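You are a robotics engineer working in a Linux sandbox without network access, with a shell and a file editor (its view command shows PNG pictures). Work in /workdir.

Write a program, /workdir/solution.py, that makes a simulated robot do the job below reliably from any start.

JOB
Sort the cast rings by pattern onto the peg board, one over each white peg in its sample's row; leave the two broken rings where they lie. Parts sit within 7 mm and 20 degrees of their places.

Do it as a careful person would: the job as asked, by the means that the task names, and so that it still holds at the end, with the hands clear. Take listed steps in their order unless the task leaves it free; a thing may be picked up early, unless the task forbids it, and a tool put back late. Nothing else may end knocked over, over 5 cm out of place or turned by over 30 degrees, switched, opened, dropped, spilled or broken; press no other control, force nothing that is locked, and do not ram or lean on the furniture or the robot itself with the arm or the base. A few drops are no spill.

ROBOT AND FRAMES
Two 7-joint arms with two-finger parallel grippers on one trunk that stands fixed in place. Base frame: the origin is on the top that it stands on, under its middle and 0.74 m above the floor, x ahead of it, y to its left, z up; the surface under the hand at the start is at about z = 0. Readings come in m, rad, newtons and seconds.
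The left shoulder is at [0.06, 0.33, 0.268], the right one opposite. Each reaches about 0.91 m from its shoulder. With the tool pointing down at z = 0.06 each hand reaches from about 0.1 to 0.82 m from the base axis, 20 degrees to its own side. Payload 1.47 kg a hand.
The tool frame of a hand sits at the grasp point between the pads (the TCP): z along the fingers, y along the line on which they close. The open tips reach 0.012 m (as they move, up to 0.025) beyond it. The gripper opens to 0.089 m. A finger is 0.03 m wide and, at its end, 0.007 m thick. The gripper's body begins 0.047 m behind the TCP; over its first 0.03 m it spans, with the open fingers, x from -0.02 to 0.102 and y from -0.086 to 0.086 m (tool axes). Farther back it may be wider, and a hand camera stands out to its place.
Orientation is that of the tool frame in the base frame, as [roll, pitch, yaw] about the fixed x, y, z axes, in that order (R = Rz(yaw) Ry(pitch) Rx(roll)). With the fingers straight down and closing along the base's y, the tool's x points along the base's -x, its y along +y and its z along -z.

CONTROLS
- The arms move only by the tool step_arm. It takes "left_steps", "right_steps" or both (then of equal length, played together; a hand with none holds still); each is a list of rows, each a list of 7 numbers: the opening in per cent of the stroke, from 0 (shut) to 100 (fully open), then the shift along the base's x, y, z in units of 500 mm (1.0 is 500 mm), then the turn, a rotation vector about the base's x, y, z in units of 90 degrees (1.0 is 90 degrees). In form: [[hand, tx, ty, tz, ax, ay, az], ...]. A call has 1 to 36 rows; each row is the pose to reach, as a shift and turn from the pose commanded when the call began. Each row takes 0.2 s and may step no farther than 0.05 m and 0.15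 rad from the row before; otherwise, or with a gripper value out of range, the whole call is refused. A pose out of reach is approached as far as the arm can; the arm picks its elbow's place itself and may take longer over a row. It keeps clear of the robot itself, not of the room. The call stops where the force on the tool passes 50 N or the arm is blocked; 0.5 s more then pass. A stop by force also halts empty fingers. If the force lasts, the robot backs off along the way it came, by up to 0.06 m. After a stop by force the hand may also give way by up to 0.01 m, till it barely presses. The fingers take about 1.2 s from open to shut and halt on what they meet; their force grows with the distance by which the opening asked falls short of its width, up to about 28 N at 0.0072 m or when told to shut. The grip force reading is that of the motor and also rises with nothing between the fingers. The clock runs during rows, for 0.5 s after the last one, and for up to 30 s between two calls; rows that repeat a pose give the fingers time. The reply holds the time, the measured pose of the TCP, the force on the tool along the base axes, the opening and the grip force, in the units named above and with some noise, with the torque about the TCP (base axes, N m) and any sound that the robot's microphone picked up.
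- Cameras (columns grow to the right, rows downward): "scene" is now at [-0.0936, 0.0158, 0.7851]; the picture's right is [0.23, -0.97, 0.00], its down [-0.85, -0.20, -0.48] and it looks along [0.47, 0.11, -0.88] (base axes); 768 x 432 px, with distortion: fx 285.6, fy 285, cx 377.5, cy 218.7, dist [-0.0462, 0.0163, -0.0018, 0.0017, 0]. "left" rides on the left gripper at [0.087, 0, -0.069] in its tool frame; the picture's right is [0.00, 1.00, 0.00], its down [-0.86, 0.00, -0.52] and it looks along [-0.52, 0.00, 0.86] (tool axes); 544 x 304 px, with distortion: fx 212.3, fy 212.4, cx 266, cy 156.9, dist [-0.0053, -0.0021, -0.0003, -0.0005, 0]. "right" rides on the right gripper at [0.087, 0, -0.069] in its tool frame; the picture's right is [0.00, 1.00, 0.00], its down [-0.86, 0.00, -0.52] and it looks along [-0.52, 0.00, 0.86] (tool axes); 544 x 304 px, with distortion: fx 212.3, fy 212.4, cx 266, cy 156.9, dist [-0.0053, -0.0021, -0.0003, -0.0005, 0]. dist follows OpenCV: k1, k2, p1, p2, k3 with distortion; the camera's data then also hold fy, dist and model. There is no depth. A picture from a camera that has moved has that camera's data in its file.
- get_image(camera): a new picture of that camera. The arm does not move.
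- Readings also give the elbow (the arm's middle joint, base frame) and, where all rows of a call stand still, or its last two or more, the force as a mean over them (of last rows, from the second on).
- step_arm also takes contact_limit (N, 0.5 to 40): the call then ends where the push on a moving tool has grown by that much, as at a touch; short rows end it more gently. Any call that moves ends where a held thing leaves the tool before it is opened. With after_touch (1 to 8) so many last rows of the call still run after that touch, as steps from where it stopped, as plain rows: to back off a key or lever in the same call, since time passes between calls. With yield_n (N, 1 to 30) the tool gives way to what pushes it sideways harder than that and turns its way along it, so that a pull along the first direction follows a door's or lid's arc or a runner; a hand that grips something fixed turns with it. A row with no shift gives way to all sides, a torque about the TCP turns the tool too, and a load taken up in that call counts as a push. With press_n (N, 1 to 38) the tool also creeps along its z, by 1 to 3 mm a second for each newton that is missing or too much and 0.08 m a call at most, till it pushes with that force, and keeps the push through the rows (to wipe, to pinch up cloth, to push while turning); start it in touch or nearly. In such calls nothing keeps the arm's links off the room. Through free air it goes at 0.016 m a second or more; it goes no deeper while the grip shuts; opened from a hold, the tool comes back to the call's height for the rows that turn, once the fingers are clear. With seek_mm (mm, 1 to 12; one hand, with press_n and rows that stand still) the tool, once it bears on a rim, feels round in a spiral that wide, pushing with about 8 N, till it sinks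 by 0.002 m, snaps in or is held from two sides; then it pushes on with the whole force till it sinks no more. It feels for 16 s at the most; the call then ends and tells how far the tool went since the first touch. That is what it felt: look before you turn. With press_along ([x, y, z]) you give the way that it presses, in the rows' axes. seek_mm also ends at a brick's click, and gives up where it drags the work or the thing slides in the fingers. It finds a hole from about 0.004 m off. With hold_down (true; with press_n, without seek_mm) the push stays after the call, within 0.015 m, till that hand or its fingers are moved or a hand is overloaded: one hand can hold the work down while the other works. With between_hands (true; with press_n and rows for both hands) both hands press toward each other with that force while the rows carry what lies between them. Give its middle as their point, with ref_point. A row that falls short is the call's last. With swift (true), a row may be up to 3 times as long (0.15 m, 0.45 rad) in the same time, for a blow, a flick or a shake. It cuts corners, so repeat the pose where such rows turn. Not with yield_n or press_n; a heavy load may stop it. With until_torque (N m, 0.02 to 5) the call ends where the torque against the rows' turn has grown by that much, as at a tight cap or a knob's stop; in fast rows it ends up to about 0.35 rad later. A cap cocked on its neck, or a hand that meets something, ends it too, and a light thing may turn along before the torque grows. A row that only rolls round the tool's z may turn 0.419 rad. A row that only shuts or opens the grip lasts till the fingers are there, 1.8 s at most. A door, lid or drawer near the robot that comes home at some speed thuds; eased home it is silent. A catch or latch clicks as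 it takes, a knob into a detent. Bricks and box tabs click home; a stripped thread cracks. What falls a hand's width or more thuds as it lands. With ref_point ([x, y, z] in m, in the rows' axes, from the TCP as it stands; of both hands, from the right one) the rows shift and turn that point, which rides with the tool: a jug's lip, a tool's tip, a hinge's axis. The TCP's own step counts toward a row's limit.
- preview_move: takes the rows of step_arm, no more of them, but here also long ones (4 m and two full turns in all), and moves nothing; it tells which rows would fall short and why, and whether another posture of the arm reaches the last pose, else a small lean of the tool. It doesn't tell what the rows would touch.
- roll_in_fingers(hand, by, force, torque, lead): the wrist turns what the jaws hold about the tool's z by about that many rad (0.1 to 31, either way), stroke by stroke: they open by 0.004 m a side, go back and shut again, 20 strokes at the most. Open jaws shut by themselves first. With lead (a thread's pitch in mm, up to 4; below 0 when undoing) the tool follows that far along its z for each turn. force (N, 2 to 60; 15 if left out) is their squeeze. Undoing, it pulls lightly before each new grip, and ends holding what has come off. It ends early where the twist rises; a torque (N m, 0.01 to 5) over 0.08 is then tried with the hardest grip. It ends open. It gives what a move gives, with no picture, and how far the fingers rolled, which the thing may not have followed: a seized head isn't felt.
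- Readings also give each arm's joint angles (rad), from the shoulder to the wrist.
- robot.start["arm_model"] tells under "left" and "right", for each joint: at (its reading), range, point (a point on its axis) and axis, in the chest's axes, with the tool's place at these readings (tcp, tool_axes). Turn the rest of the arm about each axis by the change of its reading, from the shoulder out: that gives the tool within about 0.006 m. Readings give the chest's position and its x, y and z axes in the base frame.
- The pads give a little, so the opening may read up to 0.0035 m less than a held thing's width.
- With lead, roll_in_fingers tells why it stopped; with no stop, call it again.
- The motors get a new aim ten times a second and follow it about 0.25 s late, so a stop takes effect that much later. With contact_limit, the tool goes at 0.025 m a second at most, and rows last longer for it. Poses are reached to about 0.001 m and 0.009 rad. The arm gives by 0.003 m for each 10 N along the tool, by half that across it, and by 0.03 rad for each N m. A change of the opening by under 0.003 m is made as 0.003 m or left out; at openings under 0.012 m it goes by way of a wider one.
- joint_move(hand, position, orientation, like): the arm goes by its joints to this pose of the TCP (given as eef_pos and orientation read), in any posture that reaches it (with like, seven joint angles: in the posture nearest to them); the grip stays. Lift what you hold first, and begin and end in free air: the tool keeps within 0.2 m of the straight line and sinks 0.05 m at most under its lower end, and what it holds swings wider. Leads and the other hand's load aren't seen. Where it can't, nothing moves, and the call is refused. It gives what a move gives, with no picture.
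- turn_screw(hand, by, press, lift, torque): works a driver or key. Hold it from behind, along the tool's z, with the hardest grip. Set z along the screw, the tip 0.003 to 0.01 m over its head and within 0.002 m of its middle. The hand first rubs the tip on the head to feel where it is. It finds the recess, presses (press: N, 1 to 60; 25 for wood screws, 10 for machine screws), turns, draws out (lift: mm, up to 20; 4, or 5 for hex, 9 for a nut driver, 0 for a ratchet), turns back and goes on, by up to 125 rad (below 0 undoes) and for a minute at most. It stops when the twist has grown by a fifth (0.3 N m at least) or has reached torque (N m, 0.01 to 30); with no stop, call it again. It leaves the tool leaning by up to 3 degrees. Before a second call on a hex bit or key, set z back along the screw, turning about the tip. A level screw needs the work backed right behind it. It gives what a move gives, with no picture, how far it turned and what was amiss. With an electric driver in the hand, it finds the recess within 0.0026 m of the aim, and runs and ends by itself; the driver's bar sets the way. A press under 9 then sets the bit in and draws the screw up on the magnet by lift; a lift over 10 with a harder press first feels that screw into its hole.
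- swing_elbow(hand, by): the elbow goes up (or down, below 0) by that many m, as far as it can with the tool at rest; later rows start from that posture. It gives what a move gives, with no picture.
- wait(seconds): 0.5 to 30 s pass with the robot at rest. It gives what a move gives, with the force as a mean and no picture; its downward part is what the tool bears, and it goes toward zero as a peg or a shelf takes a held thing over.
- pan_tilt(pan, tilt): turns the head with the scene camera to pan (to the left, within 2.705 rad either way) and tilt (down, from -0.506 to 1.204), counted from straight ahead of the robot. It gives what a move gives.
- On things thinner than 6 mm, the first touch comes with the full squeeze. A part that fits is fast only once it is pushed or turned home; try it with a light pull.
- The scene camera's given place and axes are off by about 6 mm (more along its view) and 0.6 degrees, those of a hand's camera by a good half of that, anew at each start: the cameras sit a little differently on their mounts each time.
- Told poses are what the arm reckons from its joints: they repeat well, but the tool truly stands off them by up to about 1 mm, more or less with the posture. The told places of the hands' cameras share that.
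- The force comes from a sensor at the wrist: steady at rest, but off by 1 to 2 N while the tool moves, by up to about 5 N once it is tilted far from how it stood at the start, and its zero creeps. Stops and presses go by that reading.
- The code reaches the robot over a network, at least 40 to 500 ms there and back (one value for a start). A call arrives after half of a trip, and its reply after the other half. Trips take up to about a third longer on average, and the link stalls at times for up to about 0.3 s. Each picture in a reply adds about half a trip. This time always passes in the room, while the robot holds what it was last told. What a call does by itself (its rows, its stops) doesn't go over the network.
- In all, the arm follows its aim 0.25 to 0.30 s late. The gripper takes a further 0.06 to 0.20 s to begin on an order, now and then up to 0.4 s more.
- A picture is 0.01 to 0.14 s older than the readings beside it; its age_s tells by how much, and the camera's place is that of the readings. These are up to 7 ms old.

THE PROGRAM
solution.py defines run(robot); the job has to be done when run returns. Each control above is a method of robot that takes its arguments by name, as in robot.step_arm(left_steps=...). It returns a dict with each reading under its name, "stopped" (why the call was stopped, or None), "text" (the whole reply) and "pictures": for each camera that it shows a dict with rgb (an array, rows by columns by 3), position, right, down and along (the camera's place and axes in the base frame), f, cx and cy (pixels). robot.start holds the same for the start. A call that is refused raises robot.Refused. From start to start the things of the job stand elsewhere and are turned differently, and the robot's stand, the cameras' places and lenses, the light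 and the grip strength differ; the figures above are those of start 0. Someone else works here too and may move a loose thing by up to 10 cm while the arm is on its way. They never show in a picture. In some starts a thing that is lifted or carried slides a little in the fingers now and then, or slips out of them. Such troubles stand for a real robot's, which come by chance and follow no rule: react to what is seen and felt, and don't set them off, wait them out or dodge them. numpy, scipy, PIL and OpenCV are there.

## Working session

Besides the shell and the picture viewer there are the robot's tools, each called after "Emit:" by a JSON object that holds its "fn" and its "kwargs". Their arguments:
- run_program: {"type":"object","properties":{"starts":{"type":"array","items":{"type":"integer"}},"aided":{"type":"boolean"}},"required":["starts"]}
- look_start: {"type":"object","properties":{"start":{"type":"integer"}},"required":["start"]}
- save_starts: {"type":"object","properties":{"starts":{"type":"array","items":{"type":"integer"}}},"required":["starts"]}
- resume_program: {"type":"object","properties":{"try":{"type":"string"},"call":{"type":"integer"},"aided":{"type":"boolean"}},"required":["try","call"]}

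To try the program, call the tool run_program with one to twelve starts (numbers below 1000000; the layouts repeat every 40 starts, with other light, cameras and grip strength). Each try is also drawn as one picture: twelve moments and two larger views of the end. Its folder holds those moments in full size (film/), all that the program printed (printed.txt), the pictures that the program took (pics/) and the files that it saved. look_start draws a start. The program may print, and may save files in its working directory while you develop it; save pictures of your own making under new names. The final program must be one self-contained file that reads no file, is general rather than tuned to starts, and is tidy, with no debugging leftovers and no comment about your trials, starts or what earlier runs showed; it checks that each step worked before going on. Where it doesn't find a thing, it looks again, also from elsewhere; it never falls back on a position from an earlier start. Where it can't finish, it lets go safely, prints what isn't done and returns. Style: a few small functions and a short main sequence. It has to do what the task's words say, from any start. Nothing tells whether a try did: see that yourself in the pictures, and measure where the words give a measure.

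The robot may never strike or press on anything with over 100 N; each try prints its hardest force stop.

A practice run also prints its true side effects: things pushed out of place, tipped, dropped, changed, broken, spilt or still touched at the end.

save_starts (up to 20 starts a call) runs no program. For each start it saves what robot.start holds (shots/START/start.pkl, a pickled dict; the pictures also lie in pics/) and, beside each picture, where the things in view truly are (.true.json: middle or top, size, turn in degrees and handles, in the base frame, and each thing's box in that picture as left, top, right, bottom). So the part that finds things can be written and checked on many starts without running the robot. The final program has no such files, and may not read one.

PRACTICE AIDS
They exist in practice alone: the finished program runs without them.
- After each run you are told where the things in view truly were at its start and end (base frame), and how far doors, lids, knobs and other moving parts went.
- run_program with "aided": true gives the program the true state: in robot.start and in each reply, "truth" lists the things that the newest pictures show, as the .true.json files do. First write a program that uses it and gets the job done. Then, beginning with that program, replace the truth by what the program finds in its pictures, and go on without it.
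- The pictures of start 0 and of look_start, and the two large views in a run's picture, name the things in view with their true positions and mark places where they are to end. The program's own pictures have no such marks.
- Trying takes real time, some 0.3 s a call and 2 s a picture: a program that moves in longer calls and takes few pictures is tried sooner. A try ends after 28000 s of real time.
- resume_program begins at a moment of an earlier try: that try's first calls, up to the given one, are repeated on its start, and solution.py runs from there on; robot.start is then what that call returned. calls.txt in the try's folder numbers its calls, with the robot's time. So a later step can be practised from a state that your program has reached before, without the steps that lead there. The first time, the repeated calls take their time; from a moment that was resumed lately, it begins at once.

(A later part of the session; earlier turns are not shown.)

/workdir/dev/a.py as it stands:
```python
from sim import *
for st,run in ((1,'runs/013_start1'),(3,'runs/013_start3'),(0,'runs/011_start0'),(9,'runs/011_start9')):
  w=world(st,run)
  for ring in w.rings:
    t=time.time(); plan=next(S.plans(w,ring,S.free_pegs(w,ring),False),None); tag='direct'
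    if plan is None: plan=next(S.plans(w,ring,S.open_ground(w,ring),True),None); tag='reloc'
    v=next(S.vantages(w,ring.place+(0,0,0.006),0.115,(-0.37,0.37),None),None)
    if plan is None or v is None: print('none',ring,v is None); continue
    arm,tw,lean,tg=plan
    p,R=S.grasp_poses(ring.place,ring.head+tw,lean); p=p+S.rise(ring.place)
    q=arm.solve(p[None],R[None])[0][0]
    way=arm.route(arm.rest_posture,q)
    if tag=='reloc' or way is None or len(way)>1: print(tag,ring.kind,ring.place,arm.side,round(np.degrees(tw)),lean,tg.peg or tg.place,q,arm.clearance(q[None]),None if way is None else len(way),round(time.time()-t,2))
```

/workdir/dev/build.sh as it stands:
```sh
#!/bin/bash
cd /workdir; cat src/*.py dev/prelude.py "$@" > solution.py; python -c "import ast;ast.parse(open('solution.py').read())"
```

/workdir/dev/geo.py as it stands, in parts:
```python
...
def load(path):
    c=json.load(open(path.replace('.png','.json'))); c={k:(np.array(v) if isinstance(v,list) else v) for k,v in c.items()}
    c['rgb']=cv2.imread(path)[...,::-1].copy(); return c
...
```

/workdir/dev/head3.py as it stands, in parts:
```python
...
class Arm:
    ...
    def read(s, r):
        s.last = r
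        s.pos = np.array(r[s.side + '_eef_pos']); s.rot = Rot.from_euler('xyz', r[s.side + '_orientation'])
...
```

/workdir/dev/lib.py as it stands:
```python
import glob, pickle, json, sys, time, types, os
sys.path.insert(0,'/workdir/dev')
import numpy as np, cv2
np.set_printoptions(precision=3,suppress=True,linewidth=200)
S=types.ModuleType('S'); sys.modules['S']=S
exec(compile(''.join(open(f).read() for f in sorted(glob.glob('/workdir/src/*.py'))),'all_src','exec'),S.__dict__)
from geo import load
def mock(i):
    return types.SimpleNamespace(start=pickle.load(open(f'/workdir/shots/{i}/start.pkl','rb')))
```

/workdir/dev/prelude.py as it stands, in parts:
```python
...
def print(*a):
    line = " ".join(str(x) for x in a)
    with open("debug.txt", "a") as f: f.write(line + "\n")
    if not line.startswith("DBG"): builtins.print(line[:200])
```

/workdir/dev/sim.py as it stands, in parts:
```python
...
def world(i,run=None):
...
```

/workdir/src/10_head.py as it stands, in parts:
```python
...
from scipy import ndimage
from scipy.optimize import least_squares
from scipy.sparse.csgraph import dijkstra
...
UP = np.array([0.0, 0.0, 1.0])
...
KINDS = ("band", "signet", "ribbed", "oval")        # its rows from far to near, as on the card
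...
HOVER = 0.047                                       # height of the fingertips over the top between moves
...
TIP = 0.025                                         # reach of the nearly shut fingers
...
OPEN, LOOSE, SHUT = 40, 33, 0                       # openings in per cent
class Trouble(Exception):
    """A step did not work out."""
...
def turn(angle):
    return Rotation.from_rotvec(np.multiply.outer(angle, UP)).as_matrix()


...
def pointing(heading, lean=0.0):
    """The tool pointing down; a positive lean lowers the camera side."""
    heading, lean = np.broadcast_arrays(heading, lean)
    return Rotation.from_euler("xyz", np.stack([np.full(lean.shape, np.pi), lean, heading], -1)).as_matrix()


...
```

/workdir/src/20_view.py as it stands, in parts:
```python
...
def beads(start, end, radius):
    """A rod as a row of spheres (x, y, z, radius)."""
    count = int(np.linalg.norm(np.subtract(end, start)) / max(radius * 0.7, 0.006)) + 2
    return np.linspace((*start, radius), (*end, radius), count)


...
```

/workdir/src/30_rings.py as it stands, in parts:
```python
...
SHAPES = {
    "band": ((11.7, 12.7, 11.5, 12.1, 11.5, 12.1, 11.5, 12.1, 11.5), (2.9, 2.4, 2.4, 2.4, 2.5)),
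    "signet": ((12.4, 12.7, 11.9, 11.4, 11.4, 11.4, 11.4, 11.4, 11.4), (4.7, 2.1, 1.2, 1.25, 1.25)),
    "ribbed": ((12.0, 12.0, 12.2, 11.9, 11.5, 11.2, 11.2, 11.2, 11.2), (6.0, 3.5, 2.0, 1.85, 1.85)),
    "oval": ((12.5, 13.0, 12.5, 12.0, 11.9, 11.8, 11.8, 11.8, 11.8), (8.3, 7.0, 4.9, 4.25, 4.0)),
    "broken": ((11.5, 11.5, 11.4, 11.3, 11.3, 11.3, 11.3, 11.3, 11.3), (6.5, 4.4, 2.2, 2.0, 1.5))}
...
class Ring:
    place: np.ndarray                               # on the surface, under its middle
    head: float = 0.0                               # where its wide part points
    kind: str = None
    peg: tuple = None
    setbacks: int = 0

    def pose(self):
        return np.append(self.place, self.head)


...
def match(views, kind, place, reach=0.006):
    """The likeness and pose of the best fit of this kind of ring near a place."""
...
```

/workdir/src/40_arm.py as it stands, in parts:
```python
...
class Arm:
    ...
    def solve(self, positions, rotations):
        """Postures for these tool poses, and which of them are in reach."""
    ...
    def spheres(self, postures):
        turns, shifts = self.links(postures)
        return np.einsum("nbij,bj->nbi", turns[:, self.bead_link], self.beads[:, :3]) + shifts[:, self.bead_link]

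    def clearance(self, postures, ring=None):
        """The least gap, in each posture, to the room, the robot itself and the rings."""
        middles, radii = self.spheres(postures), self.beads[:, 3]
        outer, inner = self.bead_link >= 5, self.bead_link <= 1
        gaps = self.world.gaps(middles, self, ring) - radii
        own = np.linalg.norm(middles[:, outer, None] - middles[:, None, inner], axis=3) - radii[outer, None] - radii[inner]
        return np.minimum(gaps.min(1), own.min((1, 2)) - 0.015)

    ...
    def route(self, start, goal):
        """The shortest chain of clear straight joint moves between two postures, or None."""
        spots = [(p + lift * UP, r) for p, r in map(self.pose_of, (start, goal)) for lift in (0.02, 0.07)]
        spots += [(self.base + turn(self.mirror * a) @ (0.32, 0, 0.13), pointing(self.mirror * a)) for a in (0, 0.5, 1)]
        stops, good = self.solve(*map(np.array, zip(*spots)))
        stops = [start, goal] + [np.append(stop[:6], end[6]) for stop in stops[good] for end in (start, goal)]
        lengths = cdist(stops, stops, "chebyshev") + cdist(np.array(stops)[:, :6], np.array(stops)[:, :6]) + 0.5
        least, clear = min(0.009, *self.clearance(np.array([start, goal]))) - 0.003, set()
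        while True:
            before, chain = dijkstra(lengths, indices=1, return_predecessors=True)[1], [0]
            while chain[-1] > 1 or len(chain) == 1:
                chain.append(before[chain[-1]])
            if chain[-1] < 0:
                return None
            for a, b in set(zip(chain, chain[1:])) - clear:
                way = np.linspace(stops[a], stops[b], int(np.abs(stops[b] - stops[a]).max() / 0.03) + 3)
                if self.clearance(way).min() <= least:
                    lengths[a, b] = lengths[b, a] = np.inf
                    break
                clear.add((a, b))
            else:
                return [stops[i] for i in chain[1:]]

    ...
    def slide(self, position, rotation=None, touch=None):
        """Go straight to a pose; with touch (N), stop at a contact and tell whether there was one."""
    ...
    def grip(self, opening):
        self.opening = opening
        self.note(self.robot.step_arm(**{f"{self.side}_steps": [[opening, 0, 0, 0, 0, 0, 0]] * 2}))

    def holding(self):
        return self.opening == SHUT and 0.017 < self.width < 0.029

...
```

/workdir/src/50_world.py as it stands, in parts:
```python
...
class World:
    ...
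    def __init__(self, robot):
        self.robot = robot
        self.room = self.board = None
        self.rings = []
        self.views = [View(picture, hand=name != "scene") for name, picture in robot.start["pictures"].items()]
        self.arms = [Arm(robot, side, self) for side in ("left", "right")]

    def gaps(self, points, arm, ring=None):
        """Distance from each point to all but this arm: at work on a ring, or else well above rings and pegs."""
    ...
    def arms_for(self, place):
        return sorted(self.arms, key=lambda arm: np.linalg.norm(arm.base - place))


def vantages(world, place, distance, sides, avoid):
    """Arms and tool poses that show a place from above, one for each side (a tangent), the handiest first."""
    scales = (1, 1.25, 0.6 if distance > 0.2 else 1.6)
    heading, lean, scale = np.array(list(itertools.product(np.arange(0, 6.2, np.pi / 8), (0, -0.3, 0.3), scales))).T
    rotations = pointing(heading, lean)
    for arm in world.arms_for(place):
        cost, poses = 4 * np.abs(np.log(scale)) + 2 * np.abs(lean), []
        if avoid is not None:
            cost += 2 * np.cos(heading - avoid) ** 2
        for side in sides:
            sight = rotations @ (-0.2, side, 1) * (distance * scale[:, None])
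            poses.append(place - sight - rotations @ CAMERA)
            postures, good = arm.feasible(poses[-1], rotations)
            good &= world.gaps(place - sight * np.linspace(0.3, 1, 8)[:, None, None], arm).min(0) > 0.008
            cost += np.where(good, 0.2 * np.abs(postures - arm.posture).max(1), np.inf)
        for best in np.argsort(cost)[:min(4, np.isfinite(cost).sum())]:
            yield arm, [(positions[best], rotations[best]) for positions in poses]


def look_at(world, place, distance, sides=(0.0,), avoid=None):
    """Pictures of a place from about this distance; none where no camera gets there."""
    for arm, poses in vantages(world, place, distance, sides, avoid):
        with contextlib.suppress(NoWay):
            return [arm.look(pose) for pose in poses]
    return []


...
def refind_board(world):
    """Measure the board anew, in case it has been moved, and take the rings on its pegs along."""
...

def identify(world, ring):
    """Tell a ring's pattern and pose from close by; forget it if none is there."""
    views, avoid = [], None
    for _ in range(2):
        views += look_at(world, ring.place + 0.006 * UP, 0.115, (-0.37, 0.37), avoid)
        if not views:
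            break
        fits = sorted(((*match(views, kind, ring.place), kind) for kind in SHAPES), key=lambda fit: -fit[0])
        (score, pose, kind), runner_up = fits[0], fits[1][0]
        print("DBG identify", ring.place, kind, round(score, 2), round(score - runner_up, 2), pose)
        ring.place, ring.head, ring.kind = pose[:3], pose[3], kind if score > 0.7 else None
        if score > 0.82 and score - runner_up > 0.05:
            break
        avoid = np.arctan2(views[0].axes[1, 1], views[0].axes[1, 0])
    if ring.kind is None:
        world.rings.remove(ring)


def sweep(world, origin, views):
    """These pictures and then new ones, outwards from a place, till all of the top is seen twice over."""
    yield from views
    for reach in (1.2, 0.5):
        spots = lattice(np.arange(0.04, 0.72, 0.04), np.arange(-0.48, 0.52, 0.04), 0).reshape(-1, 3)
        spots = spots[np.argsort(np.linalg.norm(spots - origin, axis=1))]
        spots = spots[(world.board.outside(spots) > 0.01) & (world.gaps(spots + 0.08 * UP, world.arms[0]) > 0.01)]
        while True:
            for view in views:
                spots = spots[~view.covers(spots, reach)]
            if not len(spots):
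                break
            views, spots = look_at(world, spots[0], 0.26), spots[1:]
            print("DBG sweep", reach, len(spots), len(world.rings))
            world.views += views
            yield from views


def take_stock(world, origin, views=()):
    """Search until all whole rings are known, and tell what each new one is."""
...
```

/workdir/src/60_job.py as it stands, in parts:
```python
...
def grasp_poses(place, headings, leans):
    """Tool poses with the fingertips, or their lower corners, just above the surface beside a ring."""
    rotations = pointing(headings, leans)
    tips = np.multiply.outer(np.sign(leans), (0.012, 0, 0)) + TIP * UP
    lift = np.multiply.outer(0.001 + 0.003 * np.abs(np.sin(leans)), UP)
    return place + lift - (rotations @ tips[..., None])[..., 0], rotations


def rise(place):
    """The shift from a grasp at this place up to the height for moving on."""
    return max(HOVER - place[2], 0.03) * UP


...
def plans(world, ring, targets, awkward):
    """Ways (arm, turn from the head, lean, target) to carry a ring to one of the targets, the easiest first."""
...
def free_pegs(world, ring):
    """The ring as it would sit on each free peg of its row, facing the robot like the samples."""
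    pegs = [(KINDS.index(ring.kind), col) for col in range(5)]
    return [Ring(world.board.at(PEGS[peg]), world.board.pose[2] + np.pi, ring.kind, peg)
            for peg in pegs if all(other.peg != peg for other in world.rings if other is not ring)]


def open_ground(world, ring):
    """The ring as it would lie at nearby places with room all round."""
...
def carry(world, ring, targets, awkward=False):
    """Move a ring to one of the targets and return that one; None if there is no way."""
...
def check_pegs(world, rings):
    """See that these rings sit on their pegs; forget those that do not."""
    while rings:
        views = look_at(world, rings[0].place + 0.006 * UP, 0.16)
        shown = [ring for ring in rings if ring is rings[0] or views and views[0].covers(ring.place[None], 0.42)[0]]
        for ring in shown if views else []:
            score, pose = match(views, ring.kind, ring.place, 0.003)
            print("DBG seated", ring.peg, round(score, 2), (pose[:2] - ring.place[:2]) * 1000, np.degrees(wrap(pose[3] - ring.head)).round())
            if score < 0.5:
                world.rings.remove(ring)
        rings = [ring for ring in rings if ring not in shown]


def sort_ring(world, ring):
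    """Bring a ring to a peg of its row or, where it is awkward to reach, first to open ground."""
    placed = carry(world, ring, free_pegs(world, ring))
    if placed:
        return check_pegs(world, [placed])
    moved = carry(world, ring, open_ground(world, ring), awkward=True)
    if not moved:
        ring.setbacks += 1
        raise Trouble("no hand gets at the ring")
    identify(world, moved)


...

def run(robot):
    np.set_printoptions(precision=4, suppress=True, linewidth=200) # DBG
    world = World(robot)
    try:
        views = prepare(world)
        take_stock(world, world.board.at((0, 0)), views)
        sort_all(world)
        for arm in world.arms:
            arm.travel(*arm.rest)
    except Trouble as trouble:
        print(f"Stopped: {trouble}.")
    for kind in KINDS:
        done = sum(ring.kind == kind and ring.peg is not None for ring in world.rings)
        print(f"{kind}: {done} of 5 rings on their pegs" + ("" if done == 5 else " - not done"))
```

```bash
cd /workdir/dev; time python a.py 2>&1 | grep -v DBG; grep -h "DBG refused" /workdir/runs/*/debug.txt /workdir/runs/*/printed.txt | cut -c1-420 | head -20
```

```text
Traceback (most recent call last):
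  File "/workdir/dev/a.py", line 3, in <module>
    w=world(st,run)
  File "/workdir/dev/sim.py", line 20, in world
FileNotFoundError: [Errno 2] No such file or directory: 'runs/013_start1/printed.txt'
DBG refused right [ 0.007 -0.485 -0.007  2.581 -0.003  1.049  2.005] [-1.9143 -1.2007  0.      2.9141  0.0147  1.7278  0.0494] [ 0.0312 -0.4213  0.1928] it found no way there; nothing moved
DBG refused right [-0.948 -0.843 -0.01   2.749  0.003  1.388  1.031] [-1.9143 -1.2007  0.      2.9141  0.0147  1.7278  0.0494] [ 0.0312 -0.4213  0.1928] it found no way there; nothing moved
DBG refused right [-1.407 -1.026 -0.023  2.833 -0.002  1.557  0.562] [-1.9143 -1.2007  0.      2.9141  0.0147  1.7278  0.0494] [ 0.0312 -0.4213  0.1928] it found no way there; nothing moved
DBG refused right [-1.407 -1.026 -0.023  2.833 -0.002  1.557  0.562] [-1.6874 -1.2084  0.      2.9165 -0.0348  1.7314 -0.117 ] [ 0.04   -0.423   0.1928] it found no way there; nothing moved
DBG refused right [-1.517 -1.119 -0.035  2.876 -0.033  1.644  0.246] [-1.6874 -1.2084  0.      2.9165 -0.0348  1.7314 -0.117 ] [ 0.04   -0.423   0.1928] it found no way there; nothing moved
DBG refused right [-1.567 -1.164 -0.051  2.896 -0.052  1.688  0.089] [-1.6874 -1.2084  0.      2.9165 -0.0348  1.7314 -0.117 ] [ 0.04   -0.423   0.1928] it found no way there; nothing moved
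DBG refused right [-1.567 -1.164 -0.051  2.896 -0.052  1.688  0.089] [-2.1421 -1.2308  0.      2.9235  0.0638  1.742   0.2157] [ 0.0237 -0.4163  0.1928] it found no way there; nothing moved
DBG refused right [-1.868 -1.203 -0.021  2.911  0.012  1.717  0.145] [-2.1421 -1.2308  0.      2.9235  0.0638  1.742   0.2157] [ 0.0237 -0.4163  0.1928] it found no way there; nothing moved
DBG refused right [-1.868 -1.203 -0.021  2.911  0.012  1.717  0.145] [-2.0051 -1.2169 -0.0105  2.9172  0.0379  1.7295  0.1804] [ 0.0287 -0.421   0.1935] it found no way there; nothing moved
DBG refused left [-0.037  0.14  -0.037  1.981  0.009  1.025  1.492] [-0.6556 -1.2437  0.      2.9257  0.0389  1.7569  0.1313] [0.1363 0.3763 0.1928] it found no way there; nothing moved
DBG refused left [-0.342 -0.553 -0.023  2.456  0.023  1.388  0.812] [-0.6556 -1.2437  0.      2.9257  0.0389  1.7569  0.1313] [0.1363 0.3763 0.1928] it found no way there; nothing moved
DBG refused left [-0.494 -0.904 -0.017  2.695  0.028  1.569  0.478] [-0.6556 -1.2437  0.      2.9257  0.0389  1.7569  0.1313] [0.1363 0.3763 0.1928] it found no way there; nothing moved
DBG refused left [-0.494 -0.904 -0.017  2.695  0.028  1.569  0.478] [-0.4202 -1.2319  0.      2.9222 -0.0083  1.7511 -0.0277] [0.1413 0.3688 0.1928] it found no way there; nothing moved
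DBG refused left [-0.456 -1.061 -0.01   2.806  0.009  1.658  0.227] [-0.4202 -1.2319  0.      2.9222 -0.0083  1.7511 -0.0277] [0.1413 0.3688 0.1928] it found no way there; nothing moved
DBG refused left [-0.44  -1.148 -0.009  2.866  0.     1.703  0.093] [-0.4202 -1.2319  0.      2.9222 -0.0083  1.7511 -0.0277] [0.1413 0.3688 0.1928] it found no way there; nothing moved
DBG refused left [-0.44  -1.148 -0.009  2.866  0.     1.703  0.093] [-0.1841 -1.2565  0.      2.9295 -0.0551  1.7635 -0.1866] [0.143  0.36   0.1928] it found no way there; nothing moved
DBG refused left [-0.319 -1.204 -0.002  2.899 -0.026  1.731 -0.058] [-0.1841 -1.2565  0.      2.9295 -0.0551  1.7635 -0.1866] [0.143  0.36   0.1928] it found no way there; nothing moved
DBG refused left [-0.319 -1.204 -0.002  2.899 -0.026  1.731 -0.058] [-0.2515 -1.2303 -0.001   2.9142 -0.0406  1.7472 -0.1223] [0.1471 0.3632 0.1956] it found no way there; nothing moved
DBG refused left [-0.047  0.155 -0.01   1.963  0.     1.026 -0.056] [ 0.3041 -1.2289  0.      2.9243  0.0898  1.7324  0.3058] [0.143  0.28   0.1928] it found no way there; nothing moved
DBG refused left [ 0.122 -0.543  0.002  2.449  0.049  1.379  0.119] [ 0.3041 -1.2289  0.      2.9243  0.0898  1.7324  0.3058] [0.143  0.28   0.1928] it found no way there; nothing moved
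real	0m0.484s
user	0m0.621s
sys	0m0.057s
```

View /workdir/start0/pics/000_scene.png

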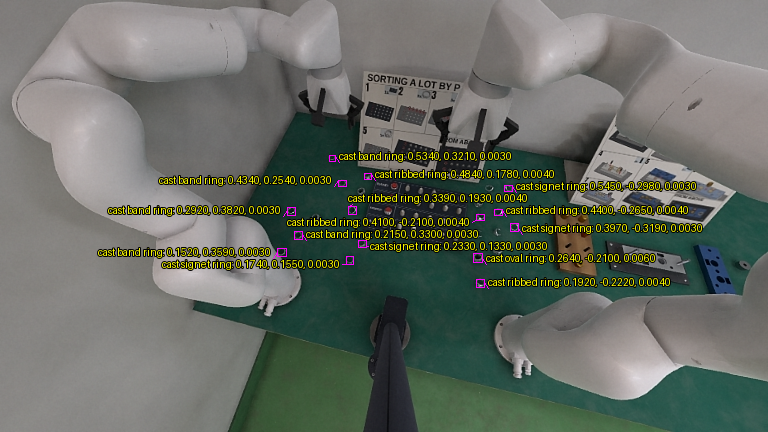

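```bash
cd /workdir; time python dev/a.py 2>&1 | grep -v DBG; python - <<'E'
import pickle
s=pickle.load(open('/workdir/shots/0/start.pkl','rb'))
print(s['arm_model']['left']['range']); print(s['arm_model']['right']['range'])
E
```

```text
none Ring(place=array([0.17 , 0.376, 0.   ]), head=np.float64(1.710422666954443), kind='band', peg=None, setbacks=0) True
direct signet [ 0.456 -0.375  0.   ] right 0 0.0 (1, 4) [-0.113  0.043  0.     2.498 -0.     0.601 -1.038] [0.013] 2 0.37
reloc signet [ 0.581 -0.234  0.   ] right 330 0.2 [ 0.48 -0.24  0.  ] [0.13  0.415 0.    1.961 0.276 0.808 1.261] [0.009] 1 0.77
reloc ribbed [ 0.265 -0.331  0.   ] right 0 -0.2 [ 0.3  -0.36  0.  ] [ 0.062 -0.562  0.     3.006 -0.119  0.879  2.747] [0.028] 1 0.59
reloc band [0.282 0.383 0.   ] left 180 0.2 [0.33 0.36 0.  ] [-0.161 -0.462  0.     2.945 -0.16   0.828 -0.514] [0.013] 1 0.55
direct band [0.133 0.07  0.   ] left 180 0.0 (0, 0) [ 1.297 -0.39   0.     2.933  0.     0.599  2.816] [0.01] None 0.74
direct signet [ 0.539 -0.34   0.   ] right 0 0.0 (1, 4) [-0.021  0.264  0.     2.197  0.     0.681 -2.22 ] [0.021] 2 0.32
reloc signet [ 0.263 -0.355  0.   ] right 0 0.2 [ 0.3 -0.3  0. ] [-0.201 -0.575  0.     3.015  0.139  0.876  0.468] [0.028] 1 0.69
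direct ribbed [0.173 0.042 0.   ] left 0 0.0 (2, 0) [ 1.197 -0.237  0.     2.804  0.     0.574  1.162] [0.027] 2 0.29
reloc ribbed [ 0.151 -0.285  0.   ] right 180 0.55 [ 0.3 -0.3  0. ] [ 0.391 -0.544  0.     3.009  0.033  1.225  0.039] [0.026] 1 0.47
direct oval [ 0.228 -0.306  0.   ] left 180 0.0 (3, 4) [1.313 0.813 0.    1.304 0.    1.025 1.714] [0.003] None 0.96
none Ring(place=array([0.152, 0.359, 0.   ]), head=np.float64(-1.5009831567151235), kind='band', peg=None, setbacks=0) True
reloc band [0.215 0.33  0.   ] left 0 0.4 [0.3 0.3 0. ] [-0.164 -0.544  0.     2.989  0.141  1.082  0.234] [0.028] 1 5.01
reloc band [0.268 0.333 0.   ] left 0 0.2 [0.3  0.36 0.  ] [-0.033 -0.528  0.     2.98   0.032  0.888  0.102] [0.028] 1 0.72
reloc band [0.044 0.219 0.   ] left 135 0.55 [0.3  0.21 0.  ] [ 1.534 -0.507  0.     2.987  0.096  1.207  0.113] [0.029] 1 0.74
reloc band [0.456 0.248 0.   ] left 255 0.0 [0.42 0.27 0.  ] [ 0.204  0.059  0.     2.477 -0.     0.606  2.194] [0.016] 1 0.77
reloc signet [0.12  0.195 0.   ] left 0 -0.55 [0.12 0.06 0.  ] [ 0.626 -0.563  0.     3.035  0.387  1.134 -2.677] [0.029] 1 0.56
reloc signet [ 0.128 -0.217  0.   ] right 180 -0.55 [ 0.12 -0.09  0.  ] [ 0.569 -0.545  0.     3.018  0.293  1.17  -2.791] [0.026] 1 0.67
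reloc ribbed [ 0.17 -0.37  0.  ] right 180 0.55 [ 0.3  -0.33  0.  ] [-0.331 -0.466  0.     2.958 -0.009  1.2   -0.011] [0.021] 2 0.51
reloc oval [ 0.142 -0.161  0.   ] right 0 -0.4 [ 0.12 -0.09  0.  ] [ 0.949 -0.408  0.     2.897  0.189  1.028 -2.844] [0.012] 1 0.49
[[-3.05433, 3.05433], [-2.02458, 2.05949], [-3.05433, 3.05433], [-0.05236, 3.15905], [-3.05433, 3.05433], [-1.65806, 3.10669], [-3.05433, 3.05433]]
[[-3.05433, 3.05433], [-2.02458, 2.05949], [-3.05433, 3.05433], [-0.05236, 3.15905], [-3.05433, 3.05433], [-1.65806, 3.10669], [-3.05433, 3.05433]]
real	0m35.594s
user	0m34.312s
sys	0m1.471s
```

```bash
cd /workdir; cat > dev/b.py <<'E'
from sim import *
import itertools
for st,run,pl in ((1,'runs/013_start1',(0.17,0.376)),(0,'runs/011_start0',(0.152,0.359))):
  w=world(st,run)
  place=np.array([*pl,0.006]); arm=w.arms[0]
  print(S.pointing(0.,0.3))
  opts=np.array(list(itertools.product(np.arange(0,6.2,np.pi/8),(0,-0.3,0.3,-0.55,0.55),(1,1.25,1.6),(-0.2,-0.5))))
  h,l,sc,pi=opts.T; R=S.pointing(h,l)
  good=np.ones(len(h),bool); qs=[]
  for side in (-0.37,0.37):
    d=np.column_stack([pi,np.full(len(h),side),np.ones(len(h))])
    sight=(R@d[...,None])[...,0]*(0.115*sc[:,None])
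    p=place-sight-R@S.CAMERA
    q,g=arm.solve(p,R); c=arm.clearance(q)
    print('solve',g.sum(),'clear',(g&(c>0)).sum())
    good&=g&(c>0); qs.append(q)
    good&=w.gaps(place-sight*np.linspace(0.3,1,8)[:,None,None],arm).min(0)>0.008
  for i in np.flatnonzero(good): print(opts[i],qs[0][i],qs[1][i])
  ring=[r for r in w.rings if np.linalg.norm(r.place[:2]-pl)<0.01][0]
  print(next(S.plans(w,ring,S.open_ground(w,ring),True),None))
E
python dev/b.py
```

```text
DBG walls 0.7350000000000008 0.5350000000000013
[[ 0.955  0.    -0.296]
 [ 0.    -1.    -0.   ]
 [-0.296  0.    -0.955]]
solve 105 clear 66
solve 105 clear 45
[ 0.   0.3  1.6 -0.5] [ 0.103 -0.796  0.     2.993  0.032  1.243  0.088] [-0.494 -0.648  0.     2.922 -0.155  1.137 -0.41 ]
[ 0.    0.55  1.25 -0.2 ] [ 0.033 -0.653  0.     2.992  0.018  1.352  0.025] [-0.43  -0.546  0.     2.935 -0.23   1.268 -0.303]
[ 0.    0.55  1.6  -0.2 ] [ 0.088 -0.592  0.     2.859  0.047  1.423  0.069] [-0.432 -0.487  0.     2.796 -0.226  1.346 -0.323]
[ 0.    0.55  1.6  -0.5 ] [ 0.076 -0.315  0.     2.754  0.042  1.251  0.052] [-0.376 -0.241  0.     2.693 -0.206  1.216 -0.252]
[ 0.393  0.55   1.    -0.2  ] [-0.189 -0.609  0.     3.043  0.112  1.25   0.139] [-0.599 -0.609  0.     3.043 -0.113  1.25  -0.141]
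[ 0.393  0.55   1.25  -0.2  ] [-0.164 -0.574  0.     2.948  0.123  1.307  0.164] [-0.624 -0.574  0.     2.948 -0.124  1.307 -0.165]
[ 3.534 -0.3    1.25  -0.5  ] [-0.637 -0.589  0.     3.023 -0.085  1.     2.954] [-0.151 -0.59   0.     3.024  0.084  1.001 -2.956]
[ 3.534 -0.3    1.6   -0.5  ] [-0.703 -0.752  0.     2.965 -0.096  1.216  2.878] [-0.085 -0.753  0.     2.965  0.096  1.217 -2.88 ]
[ 5.498  0.55   1.6   -0.5  ] [ 0.603 -0.584  0.     2.949 -0.098  1.319 -0.132] [ 0.108 -0.334  0.     2.784 -0.365  1.162 -0.451]
[ 5.89  0.3   1.6  -0.5 ] [ 0.307 -0.965  0.     3.063 -0.026  1.342 -0.076] [-0.298 -0.65   0.     2.929 -0.212  1.106 -0.572]
[ 5.89  0.55  1.25 -0.5 ] [ 0.254 -0.503  0.     2.982 -0.077  1.209 -0.091] [-0.167 -0.344  0.     2.875 -0.315  1.11  -0.347]
[ 5.89  0.55  1.6  -0.2 ] [ 0.32  -0.725  0.     2.934 -0.038  1.481 -0.058] [-0.214 -0.505  0.     2.815 -0.313  1.311 -0.451]
[ 5.89  0.55  1.6  -0.5 ] [ 0.331 -0.42   0.     2.838 -0.034  1.273 -0.043] [-0.135 -0.266  0.     2.72  -0.288  1.19  -0.352]
(<S.Arm object at 0x7f344fd030e0>, np.float64(4.1887902047863905), np.float64(0.55), Ring(place=array([0.3 , 0.36, 0.  ]), head=np.float64(1.010422666954443), kind='band', peg=None, setbacks=0))
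DBG walls 0.7250000000000008 0.5350000000000013
[[ 0.955  0.    -0.296]
 [ 0.    -1.    -0.   ]
 [-0.296  0.    -0.955]]
solve 79 clear 52
solve 81 clear 39
[ 0.   0.3  1.6 -0.5] [ 0.195 -0.892  0.     3.036  0.06   1.293  0.17 ] [-0.462 -0.778  0.     2.99  -0.142  1.204 -0.393]
[ 0.    0.55  1.25 -0.2 ] [ 0.118 -0.751  0.     3.043  0.063  1.397  0.09 ] [-0.389 -0.667  0.     3.005 -0.206  1.325 -0.286]
[ 0.    0.55  1.25 -0.5 ] [ 0.104 -0.47   0.     2.96   0.058  1.2    0.067] [-0.343 -0.413  0.     2.923 -0.193  1.162 -0.218]
[ 0.    0.55  1.6  -0.2 ] [ 0.166 -0.671  0.     2.906  0.087  1.451  0.131] [-0.398 -0.593  0.     2.865 -0.207  1.388 -0.306]
[ 0.    0.55  1.6  -0.5 ] [ 0.142 -0.379  0.     2.807  0.078  1.26   0.097] [-0.344 -0.325  0.     2.766 -0.188  1.23  -0.233]
[ 0.393  0.3    1.6   -0.5  ] [-0.027 -0.804  0.     3.     0.112  1.229  0.312] [-0.682 -0.836  0.     3.013 -0.089  1.254 -0.25 ]
[ 0.393  0.55   1.25  -0.2  ] [-0.102 -0.683  0.     3.011  0.154  1.347  0.215] [-0.607 -0.707  0.     3.022 -0.114  1.367 -0.16 ]
[ 0.393  0.55   1.6   -0.2  ] [-0.079 -0.608  0.     2.872  0.164  1.408  0.243] [-0.64  -0.63   0.     2.884 -0.13   1.425 -0.193]
[ 3.534 -0.3    1.6   -0.5  ] [-0.694 -0.902  0.     3.032 -0.091  1.3    2.877] [-0.012 -0.866  0.     3.019  0.115  1.271 -2.811]
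[ 5.498  0.55   1.6   -0.5  ] [ 0.709 -0.604  0.     2.96  -0.041  1.334 -0.056] [ 0.18  -0.395  0.     2.83  -0.326  1.192 -0.409]
[ 5.89  0.55  1.6  -0.2 ] [ 0.42  -0.785  0.     2.963  0.015  1.513  0.023] [-0.159 -0.6    0.     2.875 -0.284  1.357 -0.421]
[ 5.89  0.55  1.6  -0.5 ] [ 0.416 -0.466  0.     2.872  0.013  1.286  0.016] [-0.083 -0.34   0.     2.782 -0.259  1.21  -0.321]
(<S.Arm object at 0x7f344efa8410>, np.float64(1.5707963267948966), np.float64(0.55), Ring(place=array([0.3, 0.3, 0. ]), head=np.float64(-0.8009831567151235), kind='band', peg=None, setbacks=0))
```

```bash
cd /workdir; python - <<'E'
import re
def sub(f,a,b):
    s=open(f).read(); assert s.count(a)==1,(f,a,s.count(a)); open(f,'w').write(s.replace(a,b))
sub('src/50_world.py','''    heading, lean, scale = np.array(list(itertools.product(np.arange(0, 6.2, np.pi / 8), (0, -0.3, 0.3), scales))).T
    rotations = pointing(heading, lean)
    for arm in world.arms_for(place):
        cost, poses = 4 * np.abs(np.log(scale)) + 2 * np.abs(lean), []
''','''    stances = (0, -0.2), (-0.3, -0.2), (-0.3, -0.5), (0.3, -0.2), (0.5, -0.15)      # lean, and tangent from the fingers
    heading, scale, lean, slant = np.array([(h, scale, *stance) for h in np.arange(0, 6.2, np.pi / 8)
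                                            for scale in scales for stance in stances]).T
    rotations = pointing(heading, lean)
    for arm in world.arms_for(place):
        cost, poses = 4 * np.abs(np.log(scale)) + 2 * np.abs(lean) + np.abs(lean - slant - 0.2), []
''')
sub('src/50_world.py','''            sight = rotations @ (-0.2, side, 1) * (distance * scale[:, None])
''','''            sight = (rotations @ (0, side, 1) + rotations[..., 0] * slant[:, None]) * (distance * scale[:, None])
''')
sub('src/40_arm.py','''        spots = [(p + lift * UP, r) for p, r in map(self.pose_of, (start, goal)) for lift in (0.02, 0.07)]
        spots += [(self.base + turn(self.mirror * a) @ (0.32, 0, 0.13), pointing(self.mirror * a)) for a in (0, 0.5, 1)]
''','''        hubs = [(self.base + turn(self.mirror * a) @ (0.32, 0, 0.13), pointing(self.mirror * a)) for a in (0, 0.5, 1)]
        spots = hubs + [(p + shift, r) for p, r in map(self.pose_of, (start, goal))
                        for shift in (0.02 * UP, 0.07 * UP, (hubs[1][0] - p) / 2)]
''')
sub('src/10_head.py','import least_squares','import least_squares, linear_sum_assignment')
sub('src/30_rings.py','    setbacks: int = 0\n','    fits: dict = None                               # likeness and pose for each pattern\n')
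s=open('src/50_world.py').read()
a=s.index('def identify(world, ring):'); b=s.index('def sweep(')
s=s[:a]+'''def identify(world, ring):
    """Compare a ring with each pattern from close by; forget it if none is there."""
    views, avoid, score = [], None, 0
    for _ in range(2):
        views += look_at(world, ring.place + 0.006 * UP, 0.115, (-0.37, 0.37), avoid)
        if not views:
            break
        ring.fits = {kind: match(views, kind, ring.place) for kind in SHAPES}
        ring.kind, second = sorted(SHAPES, key=lambda kind: -ring.fits[kind][0])[:2]
        score, pose = ring.fits[ring.kind]
        print("DBG identify", ring.place, ring.kind, round(score, 2), second, round(score - ring.fits[second][0], 2), pose)
        ring.place, ring.head = pose[:3], pose[3]
        if score > 0.82 and score - ring.fits[second][0] > 0.05:
            break
        avoid = np.arctan2(views[0].axes[1, 1], views[0].axes[1, 0])
    if score < 0.7:
        world.rings.remove(ring)


def allot(world):
    """Settle close calls between patterns by their numbers: five of each, and two broken rings."""
    loose, slots = [ring for ring in world.rings if not ring.peg], list(KINDS) * 5 + ["broken"] * 2
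    for ring in world.rings:
        if ring.peg and ring.kind in slots:
            slots.remove(ring.kind)
    scores = np.array([[ring.fits[kind][0] for kind in slots] for ring in loose]).reshape(len(loose), len(slots))
    scores[scores < np.reshape([ring.fits[ring.kind][0] for ring in loose], (-1, 1)) - 0.06] = 0
    for i, j in zip(*linear_sum_assignment(-scores)):
        if scores[i, j]:
            if slots[j] != loose[i].kind: print("DBG allot", loose[i].place, loose[i].kind, slots[j])
            pose = loose[i].fits[slots[j]][1]
            loose[i].kind, loose[i].place, loose[i].head = slots[j], pose[:3], pose[3]


'''+s[b:]
s=s.replace('''            identify(world, ring)

    for view''','''            identify(world, ring)
        allot(world)

    for view''')
s=s.replace('''        self.rings = []
''','''        self.rings, self.setbacks = [], []
''')
open('src/50_world.py','w').write(s)
s=open('src/60_job.py').read()
a=s.index('def sort_ring('); b=s.index('def run(')
s=s[:a]+'''def setbacks(world, ring):
    """How often something went wrong with a ring lying at this place."""
    return sum(np.linalg.norm(place - ring.place) < 0.015 for place in world.setbacks)


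def sort_ring(world, ring):
    """Bring a ring to a peg of its row or, where it is awkward to take, first to open ground."""
    pegs = free_pegs(world, ring)
    if not pegs:
        world.rings.remove(ring)
        raise Trouble("the ring's row is full")
    placed = setbacks(world, ring) < 2 and carry(world, ring, pegs)
    if placed:
        return check_pegs(world, [placed])
    moved = carry(world, ring, open_ground(world, ring), awkward=True)
    if not moved:
        raise Trouble("no hand gets at the ring")
    identify(world, moved)
    if moved not in world.rings:
        raise Trouble("the ring is not where it was set down")
    allot(world)


def withdraw(arm):
    """Set down whatever is still held, open the fingers and lift them clear."""
    if arm.holding():
        arm.slide(arm.position * (1, 1, 0) + (TIP + 0.002) * UP, touch=3)
    if arm.opening != OPEN:
        arm.grip(OPEN)
    if arm.position[2] < HOVER + TIP - 0.008:
        arm.slide(arm.position * (1, 1, 0) + (HOVER + TIP) * UP)


def recover(world):
    """After a mishap: clear the hand, measure the board anew and look for what has gone astray."""
    busy = max(world.arms, key=lambda arm: np.linalg.norm(arm.position - arm.rest[0]))
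    origin = busy.position * (1, 1, 0)
    withdraw(busy)
    take_stock(world, origin, refind_board(world))


def next_ring(world):
    loose = [ring for ring in world.rings if ring.kind in KINDS and not ring.peg and setbacks(world, ring) < 4]
    return min(loose, key=lambda ring: (setbacks(world, ring), KINDS.index(ring.kind)), default=None)


def sort_all(world):
    """Sort ring after ring, and end with a look at all the pegs."""
    astray = False
    for _ in range(50):
        ring = None
        try:
            if astray:
                astray = False
                recover(world)
            ring = next_ring(world)
            if ring is None:
                return check_pegs(world, [ring for ring in world.rings if ring.peg])
            sort_ring(world, ring)
        except Trouble as trouble:
            print(f"Looking again: {trouble}.")
            world.setbacks += [ring.place] if ring else []
            astray = True


'''+s[b:]
s=s.replace('''    """See that these rings sit on their pegs; forget those that do not."""
    while rings:''','''    """See that these rings sit on their pegs; forget those that do not."""
    known = len(world.rings)
    while rings:''')
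s=s.replace('''        rings = [ring for ring in rings if ring not in shown]
''','''        rings = [ring for ring in rings if ring not in shown]
    if len(world.rings) < known:
        raise Trouble("a ring is not on its peg")
''')
open('src/60_job.py','w').write(s)
E
time python dev/a.py 2>&1 | grep -v DBG | cut -c1-150; dev/build.sh
```

```text
reloc band [0.17  0.376 0.   ] left 240 0.55 [0.3  0.36 0.  ] [-0.011 -0.544  0.     3.014 -0.218  1.195 -0.26 ] [0.029] 1 0.63
direct signet [ 0.456 -0.375  0.   ] right 0 0.0 (1, 4) [-0.113  0.043  0.     2.498 -0.     0.601 -1.038] [0.013] 2 0.5
reloc signet [ 0.581 -0.234  0.   ] right 330 0.2 [ 0.48 -0.24  0.  ] [0.13  0.415 0.    1.961 0.276 0.808 1.261] [0.009] 1 0.89
reloc ribbed [ 0.265 -0.331  0.   ] right 0 -0.2 [ 0.3  -0.36  0.  ] [ 0.062 -0.562  0.     3.006 -0.119  0.879  2.747] [0.028] 1 0.54
reloc band [0.282 0.383 0.   ] left 180 0.2 [0.33 0.36 0.  ] [-0.161 -0.462  0.     2.945 -0.16   0.828 -0.514] [0.013] 1 0.63
direct band [0.133 0.07  0.   ] left 180 0.0 (0, 0) [ 1.297 -0.39   0.     2.933  0.     0.599  2.816] [0.01] None 0.88
direct signet [ 0.539 -0.34   0.   ] right 0 0.0 (1, 4) [-0.021  0.264  0.     2.197  0.     0.681 -2.22 ] [0.021] 2 0.39
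reloc signet [ 0.263 -0.355  0.   ] right 0 0.2 [ 0.3 -0.3  0. ] [-0.201 -0.575  0.     3.015  0.139  0.876  0.468] [0.028] 1 0.73
direct ribbed [0.173 0.042 0.   ] left 0 0.0 (2, 0) [ 1.197 -0.237  0.     2.804  0.     0.574  1.162] [0.027] 2 0.35
reloc ribbed [ 0.151 -0.285  0.   ] right 180 0.55 [ 0.3 -0.3  0. ] [ 0.391 -0.544  0.     3.009  0.033  1.225  0.039] [0.026] 1 0.68
direct oval [ 0.228 -0.306  0.   ] left 180 0.0 (3, 4) [1.313 0.813 0.    1.304 0.    1.025 1.714] [0.003] None 1.28
reloc band [0.152 0.359 0.   ] left 90 0.55 [0.3 0.3 0. ] [-0.176 -0.576  0.     3.029 -0.059  1.237 -0.071] [0.019] 1 0.64
reloc band [0.215 0.33  0.   ] left 0 0.4 [0.3 0.3 0. ] [-0.164 -0.544  0.     2.989  0.141  1.082  0.234] [0.028] 1 5.0
reloc band [0.268 0.333 0.   ] left 0 0.2 [0.3  0.36 0.  ] [-0.033 -0.528  0.     2.98   0.032  0.888  0.102] [0.028] 1 0.66
reloc band [0.044 0.219 0.   ] left 135 0.55 [0.3  0.21 0.  ] [ 1.534 -0.507  0.     2.987  0.096  1.207  0.113] [0.029] 1 0.47
reloc band [0.456 0.248 0.   ] left 255 0.0 [0.42 0.27 0.  ] [ 0.204  0.059  0.     2.477 -0.     0.606  2.194] [0.016] 1 0.54
reloc signet [0.12  0.195 0.   ] left 0 -0.55 [0.12 0.06 0.  ] [ 0.626 -0.563  0.     3.035  0.387  1.134 -2.677] [0.029] 1 0.47
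reloc signet [ 0.128 -0.217  0.   ] right 180 -0.55 [ 0.12 -0.09  0.  ] [ 0.569 -0.545  0.     3.018  0.293  1.17  -2.791] [0.026] 1 0.47
reloc ribbed [ 0.17 -0.37  0.  ] right 180 0.55 [ 0.3  -0.33  0.  ] [-0.331 -0.466  0.     2.958 -0.009  1.2   -0.011] [0.021] 2 0.52
reloc oval [ 0.142 -0.161  0.   ] right 0 -0.4 [ 0.12 -0.09  0.  ] [ 0.949 -0.408  0.     2.897  0.189  1.028 -2.844] [0.012] 1 0.62
real	0m37.566s
user	0m36.138s
sys	0m1.471s
```

```bash
cd /workdir; cat > dev/b.py <<'E'
from sim import *
w=world(3,'runs/013_start3'); arm=w.arms[0]
ring=[r for r in w.rings if np.linalg.norm(r.place[:2]-(0.133,0.07))<0.01][0]
print(w.board)
for pl in S.plans(w,ring,S.free_pegs(w,ring),False):
    arm,tw,lean,tg=pl
    p,R=S.grasp_poses(ring.place,ring.head+tw,lean); p=p+S.rise(ring.place)
    q=arm.solve(p[None],R[None])[0][0]
    print(arm.side,tw,tg.peg,q,arm.route(arm.rest_posture,q))
arm=w.arms[0]
p,R=S.grasp_poses(ring.place,ring.head+np.pi,0.); p=p+S.rise(ring.place)
q=arm.solve(p[None],R[None])[0][0]
print(arm.rest_posture,q)
way=np.linspace(arm.rest_posture,q,20); print(arm.clearance(way))
g=w.gaps(arm.spheres(way),arm)-arm.beads[:,3]; print(arm.bead_link[g.argmin(1)]); print(arm.spheres(way)[np.arange(20),g.argmin(1)])
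E
python dev/b.py
```

```text
DBG walls 0.6900000000000008 0.4750000000000012
Board(pose=array([ 0.329, -0.101,  0.001]))
left 3.141592653589793 (0, 0) [ 1.297 -0.39   0.     2.933  0.     0.599  2.816] None
left 0.0 (0, 0) [ 1.297 -0.39   0.     2.933  0.     0.599 -0.326] None
left 3.141592653589793 (0, 1) [ 1.297 -0.39   0.     2.933  0.     0.599  2.816] None
left 0.0 (0, 1) [ 1.297 -0.39   0.     2.933  0.     0.599 -0.326] None
left 3.141592653589793 (0, 2) [ 1.297 -0.39   0.     2.933  0.     0.599  2.816] None
right 3.141592653589793 (0, 0) [ 1.391  0.066  0.     2.469  0.     0.607 -0.128] [array([ 1.391,  0.066,  0.   ,  2.469,  0.   ,  0.607, -0.128])]
right 3.141592653589793 (0, 1) [ 1.391  0.066  0.     2.469  0.     0.607 -0.128] [array([ 1.391,  0.066,  0.   ,  2.469,  0.   ,  0.607, -0.128])]
right 3.141592653589793 (0, 2) [ 1.391  0.066  0.     2.469  0.     0.607 -0.128] [array([ 1.391,  0.066,  0.   ,  2.469,  0.   ,  0.607, -0.128])]
right 3.141592653589793 (0, 3) [ 1.391  0.066  0.     2.469  0.     0.607 -0.128] [array([ 1.391,  0.066,  0.   ,  2.469,  0.   ,  0.607, -0.128])]
right 2.356194490192345 (0, 0) [1.39  0.066 0.    2.469 0.    0.607 0.657] [array([1.39 , 0.066, 0.   , 2.469, 0.   , 0.607, 0.657])]
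[ 0.    -0.488  0.     2.584  0.     1.046  2.   ] [ 1.297 -0.39   0.     2.933  0.     0.599  2.816]
[ 0.027  0.021  0.016  0.011  0.007  0.003 -0.    -0.003 -0.005 -0.007 -0.008 -0.008 -0.007 -0.007 -0.005 -0.003 -0.     0.003  0.006  0.01 ]
[3 2 2 2 2 2 2 2 2 2 2 2 2 2 2 2 2 2 2 2]
[[ 0.057  0.39   0.59 ]
 [-0.026  0.396  0.552]
 [-0.02   0.402  0.552]
 [-0.013  0.406  0.553]
 [-0.006  0.411  0.553]
 [ 0.001  0.415  0.553]
 [ 0.008  0.418  0.554]
 [ 0.016  0.421  0.554]
 [ 0.023  0.423  0.555]
 [ 0.031  0.424  0.555]
 [ 0.038  0.425  0.555]
 [ 0.046  0.425  0.556]
 [ 0.054  0.425  0.556]
 [ 0.061  0.424  0.557]
 [ 0.068  0.423  0.557]
 [ 0.075  0.42   0.557]
 [ 0.082  0.418  0.558]
 [ 0.089  0.415  0.558]
 [ 0.095  0.411  0.558]
 [ 0.101  0.407  0.559]]
```

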